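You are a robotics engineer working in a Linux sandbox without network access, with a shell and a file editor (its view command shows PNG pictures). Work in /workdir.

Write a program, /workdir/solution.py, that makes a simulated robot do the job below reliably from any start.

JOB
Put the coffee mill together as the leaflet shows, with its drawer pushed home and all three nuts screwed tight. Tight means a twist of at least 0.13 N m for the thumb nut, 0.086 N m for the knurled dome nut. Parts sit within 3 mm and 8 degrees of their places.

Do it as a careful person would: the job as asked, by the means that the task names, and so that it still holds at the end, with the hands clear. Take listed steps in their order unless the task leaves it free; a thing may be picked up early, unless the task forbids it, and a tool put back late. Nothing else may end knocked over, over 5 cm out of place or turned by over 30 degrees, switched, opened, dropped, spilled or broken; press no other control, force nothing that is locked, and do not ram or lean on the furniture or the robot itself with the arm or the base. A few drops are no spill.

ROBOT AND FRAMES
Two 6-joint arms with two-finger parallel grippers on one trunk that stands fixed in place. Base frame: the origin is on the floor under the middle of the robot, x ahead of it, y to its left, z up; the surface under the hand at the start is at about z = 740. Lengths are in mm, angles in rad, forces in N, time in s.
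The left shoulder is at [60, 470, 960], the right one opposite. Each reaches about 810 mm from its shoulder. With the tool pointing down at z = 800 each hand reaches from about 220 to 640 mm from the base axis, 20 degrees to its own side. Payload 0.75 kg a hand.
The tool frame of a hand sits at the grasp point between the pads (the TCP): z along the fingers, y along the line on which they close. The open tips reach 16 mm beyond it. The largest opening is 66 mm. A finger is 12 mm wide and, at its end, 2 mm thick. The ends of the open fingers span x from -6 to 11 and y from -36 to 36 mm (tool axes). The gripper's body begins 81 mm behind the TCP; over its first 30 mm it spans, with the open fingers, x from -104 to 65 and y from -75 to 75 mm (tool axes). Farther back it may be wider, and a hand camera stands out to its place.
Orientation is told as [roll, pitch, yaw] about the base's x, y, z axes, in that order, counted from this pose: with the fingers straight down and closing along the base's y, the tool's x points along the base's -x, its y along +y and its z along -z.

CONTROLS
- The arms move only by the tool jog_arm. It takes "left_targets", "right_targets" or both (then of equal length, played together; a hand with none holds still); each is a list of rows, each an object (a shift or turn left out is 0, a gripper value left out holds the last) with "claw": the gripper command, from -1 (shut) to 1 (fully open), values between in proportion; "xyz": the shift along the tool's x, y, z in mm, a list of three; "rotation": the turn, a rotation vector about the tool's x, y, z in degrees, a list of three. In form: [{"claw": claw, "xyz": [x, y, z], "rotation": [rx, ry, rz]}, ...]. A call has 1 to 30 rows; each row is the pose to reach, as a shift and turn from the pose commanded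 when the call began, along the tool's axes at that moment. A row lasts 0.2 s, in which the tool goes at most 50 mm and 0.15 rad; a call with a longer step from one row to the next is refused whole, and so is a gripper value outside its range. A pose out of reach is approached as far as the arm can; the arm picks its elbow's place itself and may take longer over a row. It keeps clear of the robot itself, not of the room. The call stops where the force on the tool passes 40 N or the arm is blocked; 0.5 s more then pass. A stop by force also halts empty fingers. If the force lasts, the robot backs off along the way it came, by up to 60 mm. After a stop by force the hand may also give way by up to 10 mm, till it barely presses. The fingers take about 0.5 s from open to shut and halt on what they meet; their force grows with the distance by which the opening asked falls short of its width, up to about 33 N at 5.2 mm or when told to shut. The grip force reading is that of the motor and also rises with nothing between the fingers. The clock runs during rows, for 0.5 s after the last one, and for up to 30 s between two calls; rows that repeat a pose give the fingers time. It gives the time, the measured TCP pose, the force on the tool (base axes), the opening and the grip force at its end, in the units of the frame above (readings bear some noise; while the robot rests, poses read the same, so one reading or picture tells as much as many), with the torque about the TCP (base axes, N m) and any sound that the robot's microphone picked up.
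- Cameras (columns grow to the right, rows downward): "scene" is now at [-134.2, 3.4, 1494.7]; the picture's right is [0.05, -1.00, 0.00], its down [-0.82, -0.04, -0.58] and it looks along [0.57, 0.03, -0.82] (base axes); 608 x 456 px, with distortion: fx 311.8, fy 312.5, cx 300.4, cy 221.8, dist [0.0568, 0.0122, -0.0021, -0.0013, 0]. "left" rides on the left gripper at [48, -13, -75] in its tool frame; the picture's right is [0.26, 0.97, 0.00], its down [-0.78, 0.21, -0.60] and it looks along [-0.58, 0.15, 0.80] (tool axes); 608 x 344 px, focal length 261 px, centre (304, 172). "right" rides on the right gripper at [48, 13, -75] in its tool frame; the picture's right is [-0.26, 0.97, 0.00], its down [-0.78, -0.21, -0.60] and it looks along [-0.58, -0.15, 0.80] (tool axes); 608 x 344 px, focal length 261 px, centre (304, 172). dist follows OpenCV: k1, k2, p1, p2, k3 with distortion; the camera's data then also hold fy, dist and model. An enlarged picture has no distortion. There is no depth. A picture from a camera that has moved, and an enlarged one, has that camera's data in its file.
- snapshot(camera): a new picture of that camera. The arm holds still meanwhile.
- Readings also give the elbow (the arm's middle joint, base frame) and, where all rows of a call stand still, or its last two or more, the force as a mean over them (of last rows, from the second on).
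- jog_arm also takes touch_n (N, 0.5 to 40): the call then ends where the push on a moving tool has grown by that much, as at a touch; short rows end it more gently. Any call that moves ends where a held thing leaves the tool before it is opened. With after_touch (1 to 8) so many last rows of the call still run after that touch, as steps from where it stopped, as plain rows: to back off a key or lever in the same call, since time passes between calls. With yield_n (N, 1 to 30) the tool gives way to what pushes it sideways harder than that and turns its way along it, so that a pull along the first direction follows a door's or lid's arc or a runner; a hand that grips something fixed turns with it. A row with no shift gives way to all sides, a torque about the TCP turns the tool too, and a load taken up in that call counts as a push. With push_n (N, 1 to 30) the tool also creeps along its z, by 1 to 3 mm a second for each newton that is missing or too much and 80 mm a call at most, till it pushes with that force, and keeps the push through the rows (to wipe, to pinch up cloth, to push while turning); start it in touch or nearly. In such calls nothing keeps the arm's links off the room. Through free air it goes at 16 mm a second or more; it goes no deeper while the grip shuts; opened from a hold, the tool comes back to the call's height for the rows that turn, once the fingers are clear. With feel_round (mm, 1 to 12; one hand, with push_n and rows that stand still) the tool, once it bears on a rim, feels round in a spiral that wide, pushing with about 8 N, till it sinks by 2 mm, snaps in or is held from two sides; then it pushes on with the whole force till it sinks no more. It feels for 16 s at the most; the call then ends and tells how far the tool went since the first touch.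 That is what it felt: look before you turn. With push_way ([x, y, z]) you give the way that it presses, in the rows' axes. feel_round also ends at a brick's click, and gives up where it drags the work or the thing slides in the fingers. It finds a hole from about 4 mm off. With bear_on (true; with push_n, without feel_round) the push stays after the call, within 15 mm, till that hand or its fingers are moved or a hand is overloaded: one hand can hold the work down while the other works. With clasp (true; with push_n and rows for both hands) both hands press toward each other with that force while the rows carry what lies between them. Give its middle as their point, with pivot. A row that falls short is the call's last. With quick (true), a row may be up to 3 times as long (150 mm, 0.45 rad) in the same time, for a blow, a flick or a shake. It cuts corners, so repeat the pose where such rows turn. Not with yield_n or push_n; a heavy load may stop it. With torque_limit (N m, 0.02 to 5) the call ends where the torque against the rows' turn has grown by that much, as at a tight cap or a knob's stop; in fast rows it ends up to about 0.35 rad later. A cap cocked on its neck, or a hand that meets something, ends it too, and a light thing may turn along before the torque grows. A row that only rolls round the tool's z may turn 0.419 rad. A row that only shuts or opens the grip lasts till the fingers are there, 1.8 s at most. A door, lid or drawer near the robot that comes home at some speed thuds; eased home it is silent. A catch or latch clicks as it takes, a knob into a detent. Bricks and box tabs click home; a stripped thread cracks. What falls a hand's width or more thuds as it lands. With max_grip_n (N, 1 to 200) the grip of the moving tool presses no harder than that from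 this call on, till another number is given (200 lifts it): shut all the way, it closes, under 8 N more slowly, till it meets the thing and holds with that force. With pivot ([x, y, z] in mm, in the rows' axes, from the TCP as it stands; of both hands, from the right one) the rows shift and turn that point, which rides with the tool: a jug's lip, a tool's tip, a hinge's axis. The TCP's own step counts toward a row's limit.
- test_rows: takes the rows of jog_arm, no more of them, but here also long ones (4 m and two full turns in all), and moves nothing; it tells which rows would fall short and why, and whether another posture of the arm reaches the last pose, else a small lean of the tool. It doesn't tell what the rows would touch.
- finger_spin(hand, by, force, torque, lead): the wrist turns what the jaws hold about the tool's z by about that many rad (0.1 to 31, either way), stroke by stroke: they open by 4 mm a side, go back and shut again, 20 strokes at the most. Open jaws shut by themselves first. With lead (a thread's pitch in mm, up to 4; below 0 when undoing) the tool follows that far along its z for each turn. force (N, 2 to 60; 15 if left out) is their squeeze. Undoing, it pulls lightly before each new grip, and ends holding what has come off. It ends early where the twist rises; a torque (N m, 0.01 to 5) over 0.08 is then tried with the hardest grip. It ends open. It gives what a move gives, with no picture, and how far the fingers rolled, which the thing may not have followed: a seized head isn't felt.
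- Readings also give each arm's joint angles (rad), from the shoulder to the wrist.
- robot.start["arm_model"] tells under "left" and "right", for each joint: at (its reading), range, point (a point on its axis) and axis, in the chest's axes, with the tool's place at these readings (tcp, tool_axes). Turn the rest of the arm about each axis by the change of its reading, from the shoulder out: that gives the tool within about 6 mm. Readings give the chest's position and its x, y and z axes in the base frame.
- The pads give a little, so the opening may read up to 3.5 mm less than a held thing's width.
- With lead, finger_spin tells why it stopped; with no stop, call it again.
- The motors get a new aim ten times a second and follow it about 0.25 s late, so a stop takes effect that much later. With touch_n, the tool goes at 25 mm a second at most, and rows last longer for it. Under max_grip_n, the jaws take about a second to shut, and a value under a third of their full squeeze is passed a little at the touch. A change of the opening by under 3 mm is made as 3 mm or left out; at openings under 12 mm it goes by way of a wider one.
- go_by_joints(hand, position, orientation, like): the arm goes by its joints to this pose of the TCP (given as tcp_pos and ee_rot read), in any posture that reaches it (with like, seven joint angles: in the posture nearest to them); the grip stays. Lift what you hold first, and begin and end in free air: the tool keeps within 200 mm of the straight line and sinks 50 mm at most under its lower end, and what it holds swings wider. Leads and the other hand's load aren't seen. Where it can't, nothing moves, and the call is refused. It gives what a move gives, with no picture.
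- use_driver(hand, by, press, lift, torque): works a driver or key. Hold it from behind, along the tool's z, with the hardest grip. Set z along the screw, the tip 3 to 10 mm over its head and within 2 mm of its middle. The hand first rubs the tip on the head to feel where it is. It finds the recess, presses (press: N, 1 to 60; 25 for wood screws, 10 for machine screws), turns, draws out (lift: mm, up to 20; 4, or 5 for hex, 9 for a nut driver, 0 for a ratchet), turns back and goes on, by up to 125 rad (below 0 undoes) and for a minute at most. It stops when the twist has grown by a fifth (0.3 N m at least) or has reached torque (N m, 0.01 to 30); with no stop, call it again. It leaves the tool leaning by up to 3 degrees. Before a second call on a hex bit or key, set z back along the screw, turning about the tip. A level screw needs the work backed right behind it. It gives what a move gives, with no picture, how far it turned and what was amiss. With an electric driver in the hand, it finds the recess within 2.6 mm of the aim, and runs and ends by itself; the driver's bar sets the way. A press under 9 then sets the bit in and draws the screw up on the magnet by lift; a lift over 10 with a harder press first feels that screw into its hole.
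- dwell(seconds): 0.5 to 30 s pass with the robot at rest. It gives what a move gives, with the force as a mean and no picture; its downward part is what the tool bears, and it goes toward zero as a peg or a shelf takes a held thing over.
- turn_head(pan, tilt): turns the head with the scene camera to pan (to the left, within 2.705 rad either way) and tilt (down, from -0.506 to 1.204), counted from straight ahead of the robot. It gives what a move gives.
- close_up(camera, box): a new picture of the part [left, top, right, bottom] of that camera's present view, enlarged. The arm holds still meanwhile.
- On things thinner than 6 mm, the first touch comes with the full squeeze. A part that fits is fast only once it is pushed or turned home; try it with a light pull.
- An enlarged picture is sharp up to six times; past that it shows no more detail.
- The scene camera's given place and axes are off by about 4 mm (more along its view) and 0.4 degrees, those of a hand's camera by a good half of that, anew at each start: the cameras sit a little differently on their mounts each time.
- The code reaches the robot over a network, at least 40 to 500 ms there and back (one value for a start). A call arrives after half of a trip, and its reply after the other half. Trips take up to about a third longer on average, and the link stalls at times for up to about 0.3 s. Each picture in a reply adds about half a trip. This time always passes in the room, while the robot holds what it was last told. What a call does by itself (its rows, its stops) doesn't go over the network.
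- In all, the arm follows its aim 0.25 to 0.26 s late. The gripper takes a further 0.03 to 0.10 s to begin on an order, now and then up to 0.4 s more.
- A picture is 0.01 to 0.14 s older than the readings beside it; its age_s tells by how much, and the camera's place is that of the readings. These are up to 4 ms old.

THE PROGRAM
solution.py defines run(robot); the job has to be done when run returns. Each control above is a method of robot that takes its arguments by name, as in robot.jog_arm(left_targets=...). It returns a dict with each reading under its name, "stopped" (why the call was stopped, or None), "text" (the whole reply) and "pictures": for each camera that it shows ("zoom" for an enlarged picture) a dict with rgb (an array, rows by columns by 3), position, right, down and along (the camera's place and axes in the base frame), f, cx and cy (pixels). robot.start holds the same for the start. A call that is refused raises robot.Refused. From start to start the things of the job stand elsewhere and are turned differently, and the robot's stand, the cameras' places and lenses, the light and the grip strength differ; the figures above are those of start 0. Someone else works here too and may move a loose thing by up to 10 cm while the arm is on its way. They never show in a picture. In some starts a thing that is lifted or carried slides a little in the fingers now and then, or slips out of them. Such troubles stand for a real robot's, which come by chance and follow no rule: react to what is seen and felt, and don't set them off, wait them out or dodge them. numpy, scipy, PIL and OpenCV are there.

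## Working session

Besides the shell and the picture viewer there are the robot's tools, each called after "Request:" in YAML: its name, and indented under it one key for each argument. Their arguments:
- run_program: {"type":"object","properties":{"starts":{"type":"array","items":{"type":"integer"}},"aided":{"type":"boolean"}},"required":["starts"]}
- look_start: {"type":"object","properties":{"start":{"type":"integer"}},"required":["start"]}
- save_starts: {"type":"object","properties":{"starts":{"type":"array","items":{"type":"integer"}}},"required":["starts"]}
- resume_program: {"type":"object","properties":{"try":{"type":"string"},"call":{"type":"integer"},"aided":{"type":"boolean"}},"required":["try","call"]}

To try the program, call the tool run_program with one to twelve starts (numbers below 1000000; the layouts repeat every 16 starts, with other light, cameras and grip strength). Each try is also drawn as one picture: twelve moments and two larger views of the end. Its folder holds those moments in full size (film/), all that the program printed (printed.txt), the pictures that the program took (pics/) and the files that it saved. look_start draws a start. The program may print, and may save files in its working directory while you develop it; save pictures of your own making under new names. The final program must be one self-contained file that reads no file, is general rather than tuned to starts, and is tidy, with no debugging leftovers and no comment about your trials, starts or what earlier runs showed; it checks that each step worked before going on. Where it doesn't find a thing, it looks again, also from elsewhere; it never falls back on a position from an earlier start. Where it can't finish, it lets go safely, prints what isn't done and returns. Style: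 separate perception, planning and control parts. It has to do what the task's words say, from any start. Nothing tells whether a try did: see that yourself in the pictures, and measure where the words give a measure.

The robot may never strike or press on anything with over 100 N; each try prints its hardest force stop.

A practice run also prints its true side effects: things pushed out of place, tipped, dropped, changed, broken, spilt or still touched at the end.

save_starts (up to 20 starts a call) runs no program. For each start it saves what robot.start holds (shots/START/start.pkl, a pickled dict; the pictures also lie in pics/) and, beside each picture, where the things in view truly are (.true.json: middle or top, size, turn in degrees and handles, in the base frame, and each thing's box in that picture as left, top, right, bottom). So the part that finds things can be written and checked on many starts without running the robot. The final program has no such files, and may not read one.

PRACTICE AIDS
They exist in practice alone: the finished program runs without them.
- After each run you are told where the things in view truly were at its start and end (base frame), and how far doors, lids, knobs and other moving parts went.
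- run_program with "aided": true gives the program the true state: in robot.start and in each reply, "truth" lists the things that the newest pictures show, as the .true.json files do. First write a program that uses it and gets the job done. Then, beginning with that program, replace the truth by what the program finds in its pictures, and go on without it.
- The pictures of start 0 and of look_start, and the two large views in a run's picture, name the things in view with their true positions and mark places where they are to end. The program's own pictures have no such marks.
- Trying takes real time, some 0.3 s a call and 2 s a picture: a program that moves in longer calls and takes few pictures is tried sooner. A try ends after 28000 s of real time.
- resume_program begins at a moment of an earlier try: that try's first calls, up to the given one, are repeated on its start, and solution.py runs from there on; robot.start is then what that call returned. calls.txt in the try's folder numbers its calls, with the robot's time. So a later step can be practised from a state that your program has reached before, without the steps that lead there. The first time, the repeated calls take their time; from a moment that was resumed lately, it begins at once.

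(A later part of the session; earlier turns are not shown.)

```bash
cd /workdir; cat src/h_job.py
```

```text
# =============================================================================
# Control: both hands at the bench.
# =============================================================================

BOX_DOUBT = doubt([8.0, 8.0, 0.3], [0.05, 0.05, 3.0])


class Job:
    """The hands with what is known of the bench, and the sightings that tie them together."""

    def __init__(self, robot):
        self.link = Link(robot)
        self.hands = {name: Hand(self.link, name) for name in ("left", "right")}
        self.arms = {name: hand.arm for name, hand in self.hands.items()}
        self.bench = None

    def park(self, hand):
        goal = shift(300.0, 470.0 * np.sign(hand.arm.shoulder[1]), 1080.0) @ TOOL_DOWN
        if length(gap(hand.pose, goal)[:3]) > 30:
            room = self.bench.room() if self.bench else Room([])
            hand.travel_to(goal, room, opening=None if hand.load else FULL_OPENING)

    def make_way(self, hand):
        for other in self.hands.values():
            if other is not hand:
                self.park(other)

    def look_round(self):
        for hand in self.hands.values():
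            self.park(hand)
        self.bench.photograph()
        self.bench.survey([hand.load for hand in self.hands.values() if hand.load])

    def sight_box(self, hand, reach, spread=BOX_DOUBT, view=None, screens=(), without=None):
        """Measures where the box is, and with that how the hand stands."""
        box = self.bench.box
        view = view or hand.look()
        shape = [(BOX, HERE), *(part.body for part in self.bench.fitted if part is not without)]
        fit = hand.locate(view, shape, level(box.pose), spread, reach, screens)
        if fit.score < 0.35:
            raise Trouble("the box is not where it was")
        box.pose = fit.pose
        return view

    def sight_part(self, hand, thing, reach, spread):
        view = hand.look(apply(thing.pose, thing.kind.mesh.corners), reach + 4.0)
        fit = hand.locate(view, thing.kind.shape, thing.pose, spread, reach, self.bench.bodies(thing))
        if fit.score < 0.35:
            raise Trouble(f"the {thing.kind.name} is not where it was")
        thing.pose = fit.pose

    def sight_work(self, hand, reach=4.0, margin=None):
        """Measures, in one picture, how the part sits in the hand and where the box is."""
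        view = hand.look() if margin is None else hand.look(apply(hand.carried, hand.load.kind.mesh.corners), margin)
        hand.locate_load(view, self.bench.bodies() if reach < 10 else ())
        self.sight_box(hand, reach, view=view, screens=[(hand.load.kind.mesh, hand.carried)])

    def sight_crank(self):
        """Finds with the head's camera which way the crank points, in degrees from the box's x."""
        bench, crank = self.bench, self.bench.part("crank")
        view = bench.camera.close_up(bench.head, apply(bench.box.pose, [*circle(95.0, CRANK_Z + 36), *circle(100.0, 0.0)]))
        rest = [(BOX, HERE), *(part.body for part in bench.fitted if part is not crank)]
        box = fit_near([view], rest, bench.box.pose, doubt([3, 3, 3], 0.3), 8.0).pose
        guesses = [box @ upright(0.0, 0.0, CRANK_Z, yaw_of(crank.pose) + angle) for angle in range(-40, 41, 4)]
        fit = fit_best(view, crank.kind.shape, guesses, doubt(1.0, [1.0, 1.0, 3.0]), 2.5, [(mesh, box @ pose) for mesh, pose in rest])
        if fit.score < 0.25:
            raise Trouble("the crank is not in sight")
        crank.pose = upright(0.0, 0.0, CRANK_Z, yaw_of(inverse(box) @ fit.pose))
        print("  crank at %.1f (base %.1f) %.2f" % (yaw_of(crank.pose), yaw_of(fit.pose), fit.score))  #dev
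        return yaw_of(crank.pose)

    def sight_fitted(self, hand, part, spread, margin=None):
        """Fits a part where it should sit in the mill, and gives its pose in the box's frame."""
        bench, mesh = self.bench, part.kind.mesh
        view = hand.look() if margin is None else hand.look(apply(bench.box.pose @ part.pose, mesh.corners), margin)
        self.sight_box(hand, 6.0, view=view, screens=[(mesh, bench.box.pose @ part.pose)], without=part)
        others = [(BOX, HERE), *(other.body for other in bench.fitted if other is not part)]
        fit = fit_near([view], part.kind.shape, bench.box.pose @ part.pose, spread, 5.0,
                       [(mesh, bench.box.pose @ place) for mesh, place in others], (0.0,))
        fit.pose = inverse(bench.box.pose) @ fit.pose
        return fit


def pick(job, thing, goals):
    """Takes a loose part so that it can be put down at one of some goals, and gives the hand that holds it."""
    bench, kind = job.bench, thing.kind
    room = bench.room(thing)
    cost, name, grip = plan_pick(job.arms, thing, goals, room, room)
    if name is None:
        raise Trouble(f"no hand can take the {kind.name}")
    hand = job.hands[name]
    print("PICK", kind.name, name, grip.lean, round(cost, 1))  #dev
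    job.make_way(hand)
    hand.travel_to(backed(thing.pose @ grip.pose, STAND_OFF), bench.room(), opening=FULL_OPENING)
    lean = 4.0 if kind.tips else 0.5
    job.sight_part(hand, thing, 20.0, doubt([5, 5, 2], [lean, lean, 6 if kind.period else 0.01]))
    hand.line(backed(thing.pose @ grip.pose, 24.0))
    job.sight_part(hand, thing, 4.0, doubt([1.5, 1.5, 1.5], [lean / 2, lean / 2, 3 if kind.period else 0.01]))
    tool = thing.pose @ grip.pose
    hand.line(backed(tool, 12.0), 6.0, opening=grip.opening)
    hand.line(tool, 5.0)
    hand.settle(tool, 0.7)
    held = inverse(hand.pose) @ thing.pose
    opening = hand.grip(0.0)
    print("  opening", opening, g6(tool, hand.pose), hand.reading("grip_force"))  #dev
    if not -4.0 < opening - grip.width < 2.0:
        hand.grip(grip.opening)
        hand.line(backed(hand.pose, STAND_OFF))
        raise Trouble(f"the {kind.name} is not between the fingers")
    hand.load, hand.load_width = Thing(kind, shift(0.0, -apply(held, grip.point)[1], 0.0) @ held), opening
    bench.loose.remove(thing)
    hand.line(raised(hand.pose, 25.0), 6.0)
    hand.locate_load(hand.look(apply(hand.carried, kind.mesh.corners), 12.0))
    print("  held", g6(inverse(grip.pose), hand.load.pose), hand.opening)  #dev
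    return hand


def take(job, name, goals):
    """The hand that holds a part of a kind, after picking one up if need be."""
    for hand in job.hands.values():
        if hand.load and hand.load.kind.name == name:
            return hand
    return pick(job, job.bench.nearest(name), goals)


DITHERS = [ORIGIN, ORIGIN, *circle(1.2, 0, 3), *circle(2.2, 0, 5)]
HEX_DITHERS = (0, 20, -20, 10, -10, 30, 0, 20, -20, 30)
BLOCKED_N = 6.5


class Insertion:
    """A part in a hand on its way into its place."""

    def __init__(self, job, hand, step, place):
        self.job, self.hand, self.step, self.place = job, hand, step, place

    def aim(self, distance, off=HERE):
        """The tool's pose that holds the part so far short of its place."""
        return self.hand.tool_for(self.job.bench.box.pose @ self.step.short_of(self.place @ off, distance))

    def standing(self, off=HERE):
        """How far the part is beside its way, and how far short of its place."""
        point, way = self.step.point, self.step.way
        miss = apply(inverse(self.job.bench.box.pose) @ self.hand.carried, point) - apply(self.place @ off, point)
        return length(miss - way * (miss @ way)), float(-miss @ way)

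    def feed(self, distance, off=HERE):
        """Moves the part a little, and tells how it then stands."""
        hand = self.hand
        hand.nudge(self.aim(distance, off), apply(hand.load.pose, self.step.point), self.job.bench.box.pose[:3, :3] @ self.step.way)
        print("  feed %.1f" % distance, np.round(self.standing(off), 1), hand.reading("wrist_force"))  #dev
        return self.standing(off)

    def line_up(self, gate, off):
        """Brings the part straight before a gate."""
        if not gate + 4.0 < self.standing()[1] < gate + 14.0:
            self.hand.line(self.aim(gate + 10.0, off), 6.0)
        self.feed(min(self.standing()[1], gate + 8.0), off)
        self.job.sight_work(self.hand, margin=22.0)
        beside, short = self.standing(off)
        for _ in range(8):
            if beside < 0.8 and short < gate + 4.0:
                break
            beside, short = self.feed(max(short - 2.5, gate + 2.5) if short > gate + 2.5 else max(short, gate + 0.7), off)

    def enter(self, gate):
        """Passes a gate. Where the part bears on the rim, it is lifted and tried a little aside."""
        on_hex = self.step.name == "crank" and gate == self.step.gates[-1]
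        for dither, angle in zip(DITHERS, HEX_DITHERS):
            off = turn(Z, angle) if on_hex else shift(dither)
            self.line_up(gate, off)
            (beside, short), pushes = self.standing(off), 0
            for _ in range(7):
                beside, short = self.feed(short if pushes or (beside > 1.4 and short > gate - 1) else short - 2.5, off)
                if short < gate - 2.5:
                    self.place = self.place @ off if on_hex else self.place
                    return
                pushes += self.hand.reading("wrist_force")[2] > BLOCKED_N
                if pushes == 2 or (pushes and beside < 0.6):
                    break
            print("  BLOCKED", self.step.name, gate)  #dev
        raise Trouble(f"the {self.step.name} does not go in")

    def go_home(self):
        """Passes the gates and lowers the part until it bears."""
        for _ in range(3):
            for gate in self.step.gates:
                if self.standing()[1] > gate - 2.5:
                    self.enter(gate)
            self.hand.line(self.aim(-1.0), 4.0)
            for _ in range(3):
                if self.standing()[1] < 1.5 or self.hand.reading("wrist_force")[2] > BLOCKED_N:
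                    break
                self.feed(-1.0)
            self.job.sight_work(self.hand, margin=22.0)
            print("  seen", np.round(self.standing(), 1), self.hand.reading("wrist_force"))  #dev
            if self.standing()[1] < 2.8:
                return
        raise Trouble(f"the {self.step.name} does not go home")

    def let_go(self):
        """Leaves the part in its place, and gives it as it sits in the box's frame."""
        hand, kind = self.hand, self.hand.load.kind
        twist = yaw_of(inverse(self.job.bench.box.pose @ self.place) @ hand.carried)
        hand.load = None
        hand.grip(hand.opening + 14.0)
        hand.line(backed(hand.pose, 55.0))
        hand.grip(FULL_OPENING)
        return Thing(kind, self.place @ turn(Z, twist if kind.name in ("spindle", "crank") else 0.0))


class Screwing:
    """A hand that turns a nut down its thread, stroke by stroke."""

    def __init__(self, job, hand, nut, thread):
        self.job, self.hand, self.nut, self.thread = job, hand, nut, thread
        self.seat = np.r_[nut.pose[:2, 3], thread.seat]
        self.stance = plan_strokes(hand.arm, job.bench.box.pose, self.seat, thread)
        self.width, self.idle = GRIPS[nut.kind.name][0].width, []

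    def tool(self, angle):
        return self.job.bench.box.pose @ self.stance @ turn(Z, angle, PIVOT)

    def come(self):
        """Brings the open fingers round the nut."""
        job, hand = self.job, self.hand
        hand.travel_to(backed(self.tool(0.0), 50.0), job.bench.room(), opening=FULL_OPENING)
        job.sight_box(hand, 15.0)
        hand.line(backed(self.tool(0.0), 20.0))
        job.sight_box(hand, 5.0)
        hand.line(backed(self.tool(0.0), 12.0), 6.0, opening=self.width + 16.0)
        hand.line(self.tool(0.0), 5.0)
        hand.settle(self.tool(0.0), 0.9, PIVOT)
        hand.grip(self.width + 7.0)

    def height(self):
        """Looks how far the nut stands over its seat, and sets the hand round it anew."""
        hand = self.hand
        hand.roll(self.tool(0.0), PIVOT, quick=True)
        hand.grip(self.width + 16.0)
        fit = self.job.sight_fitted(hand, self.nut, doubt([0.5, 0.5, 3.0], 0.7), 30.0)
        if fit.score < 0.3:
            raise Trouble(f"the {self.nut.kind.name} is not on its thread")
        self.nut.pose = shift(*self.seat[:2], fit.pose[2, 3])
        print("  off", g6(self.tool(0.0), hand.pose))  #dev
        hand.settle(self.tool(0.0), 1.5, PIVOT)
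        hand.grip(self.width + 7.0)
        print("  height %.1f" % (fit.pose[2, 3] - self.seat[2]), np.round(self.idle[-6:], 2))  #dev
        return fit.pose[2, 3] - self.seat[2]

    def take_hold(self, angle):
        for _ in range(3):
            self.hand.roll(self.tool(angle), PIVOT, quick=True)
            if -4.0 < self.hand.grip(0.0) - self.width < 2.0:
                return
            print("  MISSED", self.hand.opening, g6(self.tool(angle), self.hand.pose))  #dev
            self.hand.grip(self.width + 7.0)
            self.height()
        raise Trouble(f"the {self.nut.kind.name} is not between the fingers")

    def stroke(self):
        """Turns the nut on by a quarter, and tells whether it went freely."""
        self.take_hold(-STROKE)
        free = self.hand.roll(self.tool(STROKE), PIVOT, torque_limit=0.1)["stopped"] is None
        self.idle += [self.hand.twist] if free else []
        self.hand.grip(self.width + 7.0)
        return free

    def tighten(self):
        """Turns the nut on in small steps up to the wanted twist, and gives the twist that it bore."""
        friction, twists, borne = np.median(self.idle or [0.1]), [], 0.0
        self.take_hold(-26.0)
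        for angle in np.arange(-20.0, 31.0, 5.0):
            self.hand.roll(self.tool(angle), PIVOT)
            twists.append(self.hand.twist - friction)
            borne = max(borne, sum(twists[-3:]) / 3)
            if borne >= self.thread.wanted or self.hand.opening < self.width - 4.0:
                break
        print("  twists", np.round(twists, 2), round(friction, 3), self.hand.opening)  #dev
        self.hand.grip(self.width + 7.0)
        return borne

    def screw_down(self):
        """Runs the nut down, and tightens it when it bears on its seat."""
        for _ in range(12):
            free = all(self.stroke() for _ in range(7))
            if self.height() < 3.0 and not free:
                twists = [self.tighten()]
                while len(twists) < 4 and 0.05 < twists[-1] < self.thread.wanted:
                    twists.append(self.tighten())
                if max(twists) >= self.thread.least + 0.04:
                    return
        raise Trouble(f"the {self.nut.kind.name} does not come tight")

    def turn_spindle(self, angle):
        """Turns the tight nut, and with it the spindle and the crank, by up to a stroke to the left."""
        half = np.clip(angle / 2, -STROKE, STROKE)
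        self.take_hold(half)
        self.hand.roll(self.tool(-half), PIVOT, rows_each=2)
        self.hand.grip(self.width + 7.0)
        return 2 * half

    def leave(self):
        self.hand.roll(self.tool(0.0), PIVOT, quick=True)
        self.hand.grip(self.width + 16.0)
        self.hand.line(backed(self.hand.pose, 50.0))
```

```bash
cd /workdir; cat src/i_steps.py src/j_run.py; cat dev/lib.py dev/x.py; cat solution.py; cat dev/plantest.py dev/surv.py
```

```text
# =============================================================================
# Control: the steps of the job.
# =============================================================================


def get_bearings(job):
    """Measures the cameras' and joints' errors, and finds the parts and the front of the box."""
    for hand in job.hands.values():
        hand.find_mount()
        job.park(hand)
    bench = job.bench = Bench(job.link)
    job.look_round()
    surveyed, places, views = bench.box.pose, [], []
    for hand in job.hands.values():
        bench.box.pose = level(surveyed)
        hand.travel_to(plan_viewpoint(hand.arm, apply(bench.box.pose, Z * 50), 190.0), bench.room())
        view = job.sight_box(hand, 45.0, doubt([12.0, 12.0, 0.3], [0.05, 0.05, 0.7]))
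        places.append(bench.box.pose)
        views.append((view, bench.box.pose))
        job.park(hand)
    bench.box.pose = surveyed
    bench.aim_head(between(*places, 0.5))
    bench.box.pose = level(between(*places, 0.5))
    bench.survey()
    views.append((bench.plan, bench.box.pose))
    if sum(opening_shows(view, box) - opening_shows(view, box @ turn(Z, 180)) for view, box in views) < 0:
        bench.box.pose = bench.box.pose @ turn(Z, 180)


def move_box(job):
    bench = job.bench
    for _ in range(6):
        box = level(bench.box.pose)
        way = plan_box_ways(box, Room(bench.bodies(bench.box) + bench.boards))[0]
        miss = gap(box, way[-1])
        if length(miss[:2]) < 12 and abs(np.degrees(miss[5])) < 6:
            return
        name, grip, stroke = plan_box_stroke(job.arms, way, bench.room(bench.box))
        hand = job.hands[name]
        job.make_way(hand)
        hand.travel_to(backed(box @ grip.pose, STAND_OFF), bench.room(), opening=grip.opening)
        job.sight_box(hand, 20.0)
        hand.line(backed(bench.box.pose @ grip.pose, 20.0))
        job.sight_box(hand, 6.0)
        hand.settle(backed(bench.box.pose @ grip.pose, 18.0), 1.0)
        hand.line(bench.box.pose @ grip.pose, 6.0)
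        hand.settle(bench.box.pose @ grip.pose, 1.5)
        hand.grip(0.0)
        held = inverse(level(bench.box.pose)) @ hand.pose
        path = [hand.joints_for(pose @ held) for pose in stroke[1:]]
        for part in np.array_split(path, 1 + len(path) // 20):
            if hand.play(part)["stopped"]:
                break
        bench.box.pose = level(hand.pose @ inverse(held))
        hand.grip(grip.opening)
        hand.line(backed(hand.pose, 45.0))
        job.sight_box(hand, 15.0)
    raise Trouble("the box does not come to its place")


def fit_drawer(job, step):
    """Slides the drawer half way in."""
    bench, place = job.bench, step.places[0]
    hand = take(job, "drawer", [bench.box.pose @ step.short_of(place, 46.0)])
    slide = Insertion(job, hand, step, place)
    hand.travel_to(slide.aim(step.above, shift(Z * 6.0)), bench.room())
    job.sight_work(hand, 15.0)
    for distance, height in ((106.0, 5.0), (101.0, 4.0), (97.0, 2.5), (94.0, 1.0), (92.0, 0.3), (89.0, 0.3), (85.0, 0.3)):
        slide.feed(distance, shift(Z * height))
        if distance == 101.0:
            job.sight_work(hand)
    hand.line(slide.aim(48.0, shift(Z)), 5.0)
    job.sight_work(hand)
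    print("  drawer", g6(place, inverse(bench.box.pose) @ hand.carried), hand.reading("wrist_force"))  #dev
    bench.fitted.append(Thing(KINDS["drawer"], step.short_of(place, slide.standing()[1])))
    hand.load = None
    hand.grip(FULL_OPENING)
    hand.line(backed(hand.pose, 45.0))


def push_drawer(job, step):
    """Pushes the drawer home with a fingertip on either side of its knob."""
    bench, hand, place, pusher = job.bench, job.hands["left"], step.places[0], DRAWER_PUSH.pose
    drawer = bench.part("drawer")
    start = bench.box.pose @ step.short_of(drawer.pose, 8.0) @ pusher
    hand.line(raised(start, 35.0), opening=DRAWER_PUSH.opening)
    hand.line(start)
    hand.settle(start, 1.5)
    hand.line(bench.box.pose @ step.short_of(place, 8.0) @ pusher, 6.0)
    hand.line(bench.box.pose @ step.short_of(place, -3.0) @ pusher, 2.0)
    print("  push", g6(bench.box.pose @ place @ pusher, hand.pose), hand.reading("wrist_force"))  #dev
    hand.line(raised(bench.box.pose @ step.short_of(place, 40.0) @ pusher, 15.0), opening=FULL_OPENING)
    drawer.pose = place
    fit = job.sight_fitted(hand, drawer, doubt([0.5, 3, 0.5], 0.5))
    print("  CHECK drawer", g6(place, fit.pose))  #dev


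def fit_part(job, step):
    """Lowers a part into its place."""
    bench = job.bench
    places = plan_places(step, bench)
    hand = take(job, step.name, [bench.box.pose @ place for place in places])
    goals = [bench.box.pose @ place for place in places]
    insertion = Insertion(job, hand, step, places[plan_place(hand.arm, hand.load.pose, goals, bench.room(), hand.opening)[1]])
    hand.travel_to(insertion.aim(step.above), bench.room())
    job.sight_work(hand, 15.0)
    insertion.go_home()
    part = insertion.let_go()
    bench.fitted.append(part)
    fit = job.sight_fitted(hand, part, doubt(2.0, 5.0 if step.name == "crank" else 2.0))
    print("  CHECK", step.name, g6(part.pose, fit.pose))  #dev
    if step.name == "crank":
        part.pose = fit.pose


def screw_thumb_nut(job, step):
    hand = job.hands["right"]
    job.make_way(hand)
    screwing = Screwing(job, hand, job.bench.part(step.name), step.thread)
    screwing.come()
    try:
        screwing.screw_down()
    finally:
        screwing.leave()


def screw_dome_nut(job, step):
    """The spindle turns freely, so the left hand stands in the crank's way meanwhile."""
    bench, left, right = job.bench, job.hands["left"], job.hands["right"]
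    left.travel_to(raised(backed(plan_block(bench.box.pose), 80.0), 30.0), bench.room(), opening=FULL_OPENING)
    job.sight_box(left, 30.0)
    left.line(backed(plan_block(bench.box.pose), 50.0))
    job.sight_box(left, 8.0)
    left.grip(0.0)
    left.line(plan_block(bench.box.pose), 8.0)
    left.settle(plan_block(bench.box.pose), 2.5)
    screwing = Screwing(job, right, bench.part(step.name), step.thread)
    try:
        screwing.come()
        bench.part("crank").pose = upright(0.0, 0.0, CRANK_Z, BLOCK_HEADING + 14.0 - yaw_of(bench.box.pose))
        screwing.screw_down()
    finally:
        screwing.leave()
        left.line(backed(shift(left.pose[:3, 1] * -8.0) @ left.pose, 70.0))
        job.park(left)


def point_crank(job, step):
    """Turns the crank to the side that the leaflet shows."""
    crank, screwing = job.bench.part("crank"), Screwing(job, job.hands["right"], job.bench.part(step.name), step.thread)
    angle = -job.sight_crank()
    screwing.come()
    try:
        for _ in range(6):
            crank.pose = turn(Z, screwing.turn_spindle(angle)) @ crank.pose
            angle = -job.sight_crank()
            if abs(angle) < 2.0:
                return
    finally:
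        screwing.leave()
    if abs(angle) > 6.0:
        raise Trouble("the crank does not stay where it is turned")

# =============================================================================
# The job.
# =============================================================================

TRIES = 4
TASKS = [("find the parts", get_bearings, None), ("bring the box within reach", move_box, None),
         ("put in the drawer", fit_drawer, STEPS[0]), ("push the drawer home", push_drawer, STEPS[0]),
         ("put in the ring burr", fit_part, STEPS[1]), ("put in the spindle", fit_part, STEPS[2]),
         ("put on the hopper", fit_part, STEPS[3]),
         ("put on the first thumb nut", fit_part, STEPS[4]), ("tighten the first thumb nut", screw_thumb_nut, STEPS[4]),
         ("put on the second thumb nut", fit_part, STEPS[5]), ("tighten the second thumb nut", screw_thumb_nut, STEPS[5]),
         ("put on the crank", fit_part, STEPS[6]),
         ("put on the dome nut", fit_part, STEPS[7]), ("tighten the dome nut", screw_dome_nut, STEPS[7]),
         ("turn the crank as the leaflet shows", point_crank, STEPS[7])]


def attempt(job, name, action, step):
    """Does a task. After trouble it looks at the whole bench again and starts the task anew."""
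    for number in range(TRIES):
        try:
            if number:
                job.look_round()
            action(job, *([step] if step else []))
            return True
        except Trouble as trouble:
            print(f"Could not {name}: {trouble}.")
            on_trouble(job)  #dev
    return False


def work(job, tasks):
    for number, task in enumerate(tasks):
        if not attempt(job, *task):
            return [name for name, _, _ in tasks[number:]]
        on_done(job, task[0])  #dev
    return []


def run(robot):
    job = Job(robot)
    undone = work(job, TASKS)
    for hand in job.hands.values():
        job.park(hand)
    print("Not done: " + ", ".join(undone) + "." if undone else "The coffee mill is put together.")
import json, glob, pickle, sys, time, os
from PIL import Image
for _f in sorted(glob.glob('/workdir/src/*.py')): exec(compile(open(_f).read(),_f,'exec'))
np.set_printoptions(precision=2,suppress=True,linewidth=200)
def load(path):
    path=path[:-4] if path.endswith('.png') else path
    d=json.load(open(path+'.json')); d['rgb']=np.array(Image.open(path+'.png').convert('RGB')); return View(d)
def draw(view,bodies,screens=(),scale=1,gamma=0.7,spacing=3,img=None,col=(0,255,0)):
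    if img is None:
        img=(255*(view.rgb/255.)**gamma).astype(np.uint8); img=cv2.resize(img,None,fx=scale,fy=scale,interpolation=cv2.INTER_CUBIC)
    if bodies:
        o=Outline(view,bodies,screens,spacing=spacing,most=3000)
        for p in o.pixels:
            x,y=np.round((p+.5)*scale-.5).astype(int); img[y:y+(2 if scale>1.6 else 1),x:x+(2 if scale>1.6 else 1)]=col
    return img
def sheet(imgs,out,cols=2):
    h=max(i.shape[0] for i in imgs); w=max(i.shape[1] for i in imgs)
    W=np.zeros((h*((len(imgs)+cols-1)//cols),w*cols,3),np.uint8)
    for k,i in enumerate(imgs): W[(k//cols)*h:(k//cols)*h+i.shape[0],(k%cols)*w:(k%cols)*w+i.shape[1]]=i
    Image.fromarray(W).save(out)
def g6(a,b): return gap(a,b)*np.r_[1,1,1,57.3,57.3,57.3]
def true_pose(t,mesh):
    """pose from a truth item (tilt direction unknown)"""
    T=upright(*t['centre'],t['yaw']); return T@shift(-mesh.middle)
def pack(v): return dict(rgb=v.rgb,f=v.focal,cx=v.centre[0]+.5,cy=v.centre[1]+.5,right=v.pose[:3,0],down=v.pose[:3,1],along=v.pose[:3,2],position=v.pose[:3,3])
_fit_near=fit_near; LOG={'n':0,'link':None,'on':True}
def fit_near(views,shape,expected,cov,reach,screens=(),*a,**k):
    f=_fit_near(views,shape,expected,cov,reach,screens,*a,**k)
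    if LOG['on'] and sys._getframe(1).f_code.co_name!='fit_best' and sys._getframe(2).f_code.co_name!='fit_best':
        LOG['n']+=1; nm=[k.name for k in KINDS.values() if k.mesh is shape[0][0]]; nm=nm[0] if nm else 'other'
        print('  [%d] %s %.2f n%d'%(LOG['n'],nm,f.score,f.count),np.round(g6(expected,f.pose),1))
        os.makedirs('fits',exist_ok=True)
        im=draw(views[0],[(m,expected@p) for m,p in shape],screens,col=(255,0,255),spacing=9)
        Image.fromarray(draw(views[0],[(m,f.pose@p) for m,p in shape],screens,img=im,spacing=4)).save('fits/%03d.png'%LOG['n'])
    return f
_call=Link.call
def _counted(self,name,**k):
    self.count=getattr(self,'count',0)+1
    r=_call(self,name,**k)
    if r.get('truth'): self.truth=r['truth']
    if r.get('stopped'): print('  STOP',self.count,name,r['stopped'])
    for line in r['text'].split('\n'):
        if 'sound' in line or 'heard' in line: print('  SOUND',self.count,line)
    return r
Link.call=_counted
def truth(job,*names):
    T=job.link.call('snapshot',camera='scene').get('truth',[])
    for t in T:
        if any(n in t['name'] for n in names): print('  TRUE',t['name'],t['centre'],t['yaw'],t.get('tilt'),{k:v for k,v in t.items() if k not in('name','centre','yaw','tilt','size','box','foot_top_z')})
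    return T
class _P(pickle.Pickler):
    def persistent_id(s,o):
        if isinstance(o,Link): return 'link'
        for n,v in globals().items():
            if o is v and isinstance(v,(Mesh,type)): return 'g:'+n
        if isinstance(o,Kind): return 'k:'+o.name
        if isinstance(o,Mesh):
            for n,v in BOARDS.items():
                if o is v: return 'b:'+n
def save(job,tag):
    if job.bench: views,job.bench.views,job.bench.plan=job.bench.views,[],None
    with open(tag+'.pkl','wb') as f: _P(f).dump((job.link.count,job))
    job.bench.views=views
    print('== SAVED',tag,'call',job.link.count)
def restore(robot,path):
    link=Link(robot)
    class U(pickle.Unpickler):
        def persistent_load(s,p): return link if p=='link' else {'g':globals(),'k':KINDS,'b':BOARDS}[p[0]][p[2:]]
    link.count,job=U(open(path,'rb')).load()
    return job
def on_trouble(job):
    T=job.link.call('snapshot',camera='scene').get('truth',[])
    print('  TROUBLE call',job.link.count,'; '.join('%s %s y%s t%s'%(t['name'].split()[-2 if 'nut' in t['name'] else -1],[int(v) for v in t['centre']],t['yaw'],t.get('tilt')) for t in T if 'board' not in t['name']))
    if job.bench: save(job,'trouble%d'%job.link.count)
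def on_done(job,name):
    print('DONE',name,'t=%d'%job.link.readings['time_s']); save(job,'t%02d'%[t[0] for t in TASKS].index(name))
import builtins
def quiet():
    global print
    def print(*a,**k):
        s=' '.join(str(x) for x in a)
        with open('log.txt','a') as f: f.write(s+'\n')
        if s.startswith(('Could not','Not done','The coffee')): builtins.print(s)
def rows(hand,R,**k):
    return hand.link.call('jog_arm',**{hand.name+'_targets':R},**k)
def roll(hand,deg,**k):
    n=int(np.ceil(abs(deg)/k.pop('rate',23)))
    return rows(hand,[{'rotation':[0,0,deg*(i+1)/n]} for i in range(n)],**k)
def tr(job,*names):
    T=job.link.call('snapshot',camera='scene').get('truth',[])
    return [(t['name'][-5:],*t['centre'],t['yaw']) for t in T if (any(n in t['name'] for n in names) and t['centre'][2]>800) or 'box' in t['name']]
def tq(hand,n=4):
    v=[hand.reading('ft_torque')[2]]
    for i in range(n): hand.link.call('dwell',seconds=0.5); v.append(hand.reading('ft_torque')[2])
    return np.array(v)
def trace(job):
    _play=Hand.play
    def play(self,*a,**k):
        r=_play(self,*a,**k)
        print('   z %.1f'%(self.pose[2,3]), 'slack',np.round(self.slack*1000),'q',np.round(self.joints*1000), self.reading('wrist_force'), 'tw %.2f'%self.twist)
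        return r
    Hand.play=play
exec(open('/workdir/dev/lib.py').read()); exec(open('/workdir/dev/x.py').read()); quiet()
exec(open('/workdir/dev/lib.py').read())
LOG['on']=False
NAMES={'hopper':'mill hopper','ring':'ring burr','crank':'mill crank','drawer':'mill drawer','spindle':'burr spindle','thumb nut':'thumb nut','dome nut':'knurled dome nut'}
for n in map(int,sys.argv[1:]):
    st=pickle.load(open('shots/%d/start.pkl'%n,'rb'))
    arms={k:Kinematics(st['arm_model'][k],np.array(st['chest position'])) for k in('left','right')}
    cache='pics/bench%d.pkl'%n
    b=Bench.__new__(Bench); P,T=pickle.load(open('runs/008_start%d/survey.pkl'%n,'rb'))
    b.box,b.fitted,b.loose,b.boards,b.cups=None,[],[],[],[]
    if not os.path.exists(cache):
        b.views=[View(p) for p in P]; b.head=b.views[0].pose
        poses=[v.pose for v in b.views]
        b.survey()
        pickle.dump(([(t.kind.name,t.pose) for t in b.loose],[p for _,p in b.boards],b.cups[0][1]),open(cache,'wb'))
    L,B,C=pickle.load(open(cache,'rb'))
    b.loose=[Thing(KINDS[k],p) for k,p in L]; b.boards=list(zip(BOARDS.values(),B)); b.cups=[(CUP,C)]
    b.box=Thing(KINDS['box'],upright(WORK_X,WORK_Y,TABLE_Z,WORK_YAW)); out=[]; t0=time.time()
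    for step in STEPS:
        th=[t for t in b.loose if t.kind.name==step.name][0]
        goals=[b.box.pose@(step.short_of(p,46) if step.name=='drawer' else p) for p in step.places]
        cost,name,grip=plan_pick(arms,th,goals,b.room(th),b.room(th))
        out.append('%s %s %s %.1f'%(step.name[:3],name and name[0],grip and grip.lean,cost))
        b.loose.remove(th); b.fitted.append(Thing(th.kind,step.places[0]))
    print(n,' | '.join(out),'%.0fs'%(time.time()-t0))
exec(open('/workdir/dev/lib.py').read())
NAMES={'box':'coffee mill box','hopper':'mill hopper','ring':'ring burr','crank':'mill crank','drawer':'mill drawer','spindle':'burr spindle','thumb nut':'thumb nut','dome nut':'knurled dome nut'}
imgs=[]
for f in sys.argv[1:]:
    P,truth=pickle.load(open(f+'/survey.pkl','rb')); t0=time.time()
    plan=plan_view([View(p) for p in P],(190,820),(-500,570),0.7); S=Survey(plan); line=[]
    for n in ('box','hopper','ring','crank','drawer','spindle','thumb nut','thumb nut','dome nut'):
        k=KINDS[n]; fit=S.find(k)
        if fit is None: line.append(n+' NONE'); continue
        S.add(k.mesh,fit.pose); c=apply(fit.pose,k.mesh.middle)
        t=min([t for t in truth if t['name']==NAMES[n]],key=lambda t:length(c-t['centre']))
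        e=c-t['centre']
        line.append('%s %.2f d%.0f y%.0f t%.0f/%.0f'%(n[:3],fit.score,length(e[:2]),wrap(yaw_of(fit.pose)-t['yaw'],k.period) if k.period else 0,tilt_of(fit.pose),t.get('tilt',0)))
    B=[]
    for s in BOARDS:
        fit=S.find_board(s); B.append((BOARDS[s],fit.pose)); line.append('%.2f'%fit.score)
    print(f[-2:],'|'.join(line),'%.0fs'%(time.time()-t0))
    imgs.append(draw(plan,S.bodies+B,gamma=1)[:700,80:1500])
sheet(imgs[:4],'pics/a.png',1)
```

```bash
cd /workdir; ls runs | tail -30; ls runs/035_start9; ls pics | head -50; cat runs/035_start9/log.txt | grep "DONE\|PICK\|SLID\|BLOCKED\|TROUBLE\|MISSED\|SOUND\|twists\|CHECK\|Could\|STOP\|SAVED"; df -h . | tail -1; free -m
```

```text
017_start6
018_start1
019_start1
020_start1
021_start1
022_start1
023_start1
024_start1
025_start1
026_start1
027_start1
028_start1
029_start1
030_start1
031_start1
032_start1
033_start1
034_start1
035_start0
035_start10
035_start11
035_start12
035_start2
035_start3
035_start4
035_start5
035_start6
035_start7
035_start8
035_start9
calls.txt
film
film.png
fits
log.txt
pics
printed.txt
solution.py
t00.pkl
t01.pkl
t02.pkl
t03.pkl
t04.pkl
t05.pkl
t06.pkl
t07.pkl
t08.pkl
t09.pkl
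t10.pkl
t11.pkl
t12.pkl
t13.pkl
t14.pkl
a.png
b.png
bench0.pkl
bench1.pkl
bench10.pkl
bench11.pkl
bench2.pkl
bench3.pkl
bench4.pkl
bench5.pkl
bench6.pkl
bench7.pkl
bench8.pkl
bench9.pkl
c.png
m.png
m1.png
m2.png
DONE find the parts t=37
== SAVED t00 call 18
DONE bring the box within reach t=105
== SAVED t01 call 34
PICK drawer left 15 0.6
DONE put in the drawer t=162
== SAVED t02 call 59
  CHECK drawer [-0.28  0.57  0.15 -0.05 -0.15 -0.2 ]
DONE push the drawer home t=173
== SAVED t03 call 66
PICK ring left 20 6.0
  CHECK ring [-0.01  0.36  0.88 -0.03 -0.04 -0.03]
DONE put in the ring burr t=226
== SAVED t04 call 95
PICK spindle left 30 3.0
  BLOCKED spindle 14.0
  CHECK spindle [-0.37 -0.03 -0.5   0.21  0.19  0.05]
DONE put in the spindle t=313
== SAVED t05 call 149
PICK hopper right -20 2.2
  CHECK hopper [ 0.99 -0.21  0.6   0.15  0.02 -0.09]
DONE put on the hopper t=375
== SAVED t06 call 183
PICK thumb nut right -5 0.6
  CHECK thumb nut [-0.38 -0.41  0.14  0.16  0.48 -0.01]
DONE put on the first thumb nut t=438
== SAVED t07 call 216
  STOP 340 jog_arm stopped in row 7 (right hand): the torque grew by the amount asked; the commanded pose is now the measured one
  twists [0.17 0.16 0.12 0.03 0.16 0.34 0.43] 0.099 17.9
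DONE tighten the first thumb nut t=741
== SAVED t08 call 360
PICK thumb nut right 10 1.2
  CHECK thumb nut [-0.68  0.57 -0.24  0.11 -0.42 -0.05]
DONE put on the second thumb nut t=791
== SAVED t09 call 387
  STOP 507 jog_arm stopped in row 12 (right hand): the torque grew by the amount asked; the commanded pose is now the measured one
  twists [ 0.09  0.   -0.06  0.16  0.35  0.34] 0.124 17.9
DONE tighten the second thumb nut t=1075
== SAVED t10 call 525
PICK crank right 0 2.2
  CHECK crank [-2.34  2.02 -1.22  2.38  2.64 -0.29]
DONE put on the crank t=1132
== SAVED t11 call 561
PICK dome nut right 0 0.4
  CHECK dome nut [-0.26  0.19  1.85 -0.46  0.64  0.08]
DONE put on the dome nut t=1172
== SAVED t12 call 585
  STOP 719 jog_arm stopped in row 13 (right hand): the torque grew by the amount asked; the commanded pose is now the measured one
  twists [0.1  0.06 0.03 0.17 0.2  0.18] 0.112 20.2
DONE tighten the dome nut t=1499
== SAVED t13 call 741
DONE turn the crank as the leaflet shows t=1535
== SAVED t14 call 764
/dev/vda        252G  2.5G   79G   3% /
               total        used        free      shared  buff/cache   available
Mem:            3984         332        3368          13         506        3652
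Swap:              0           0           0
```

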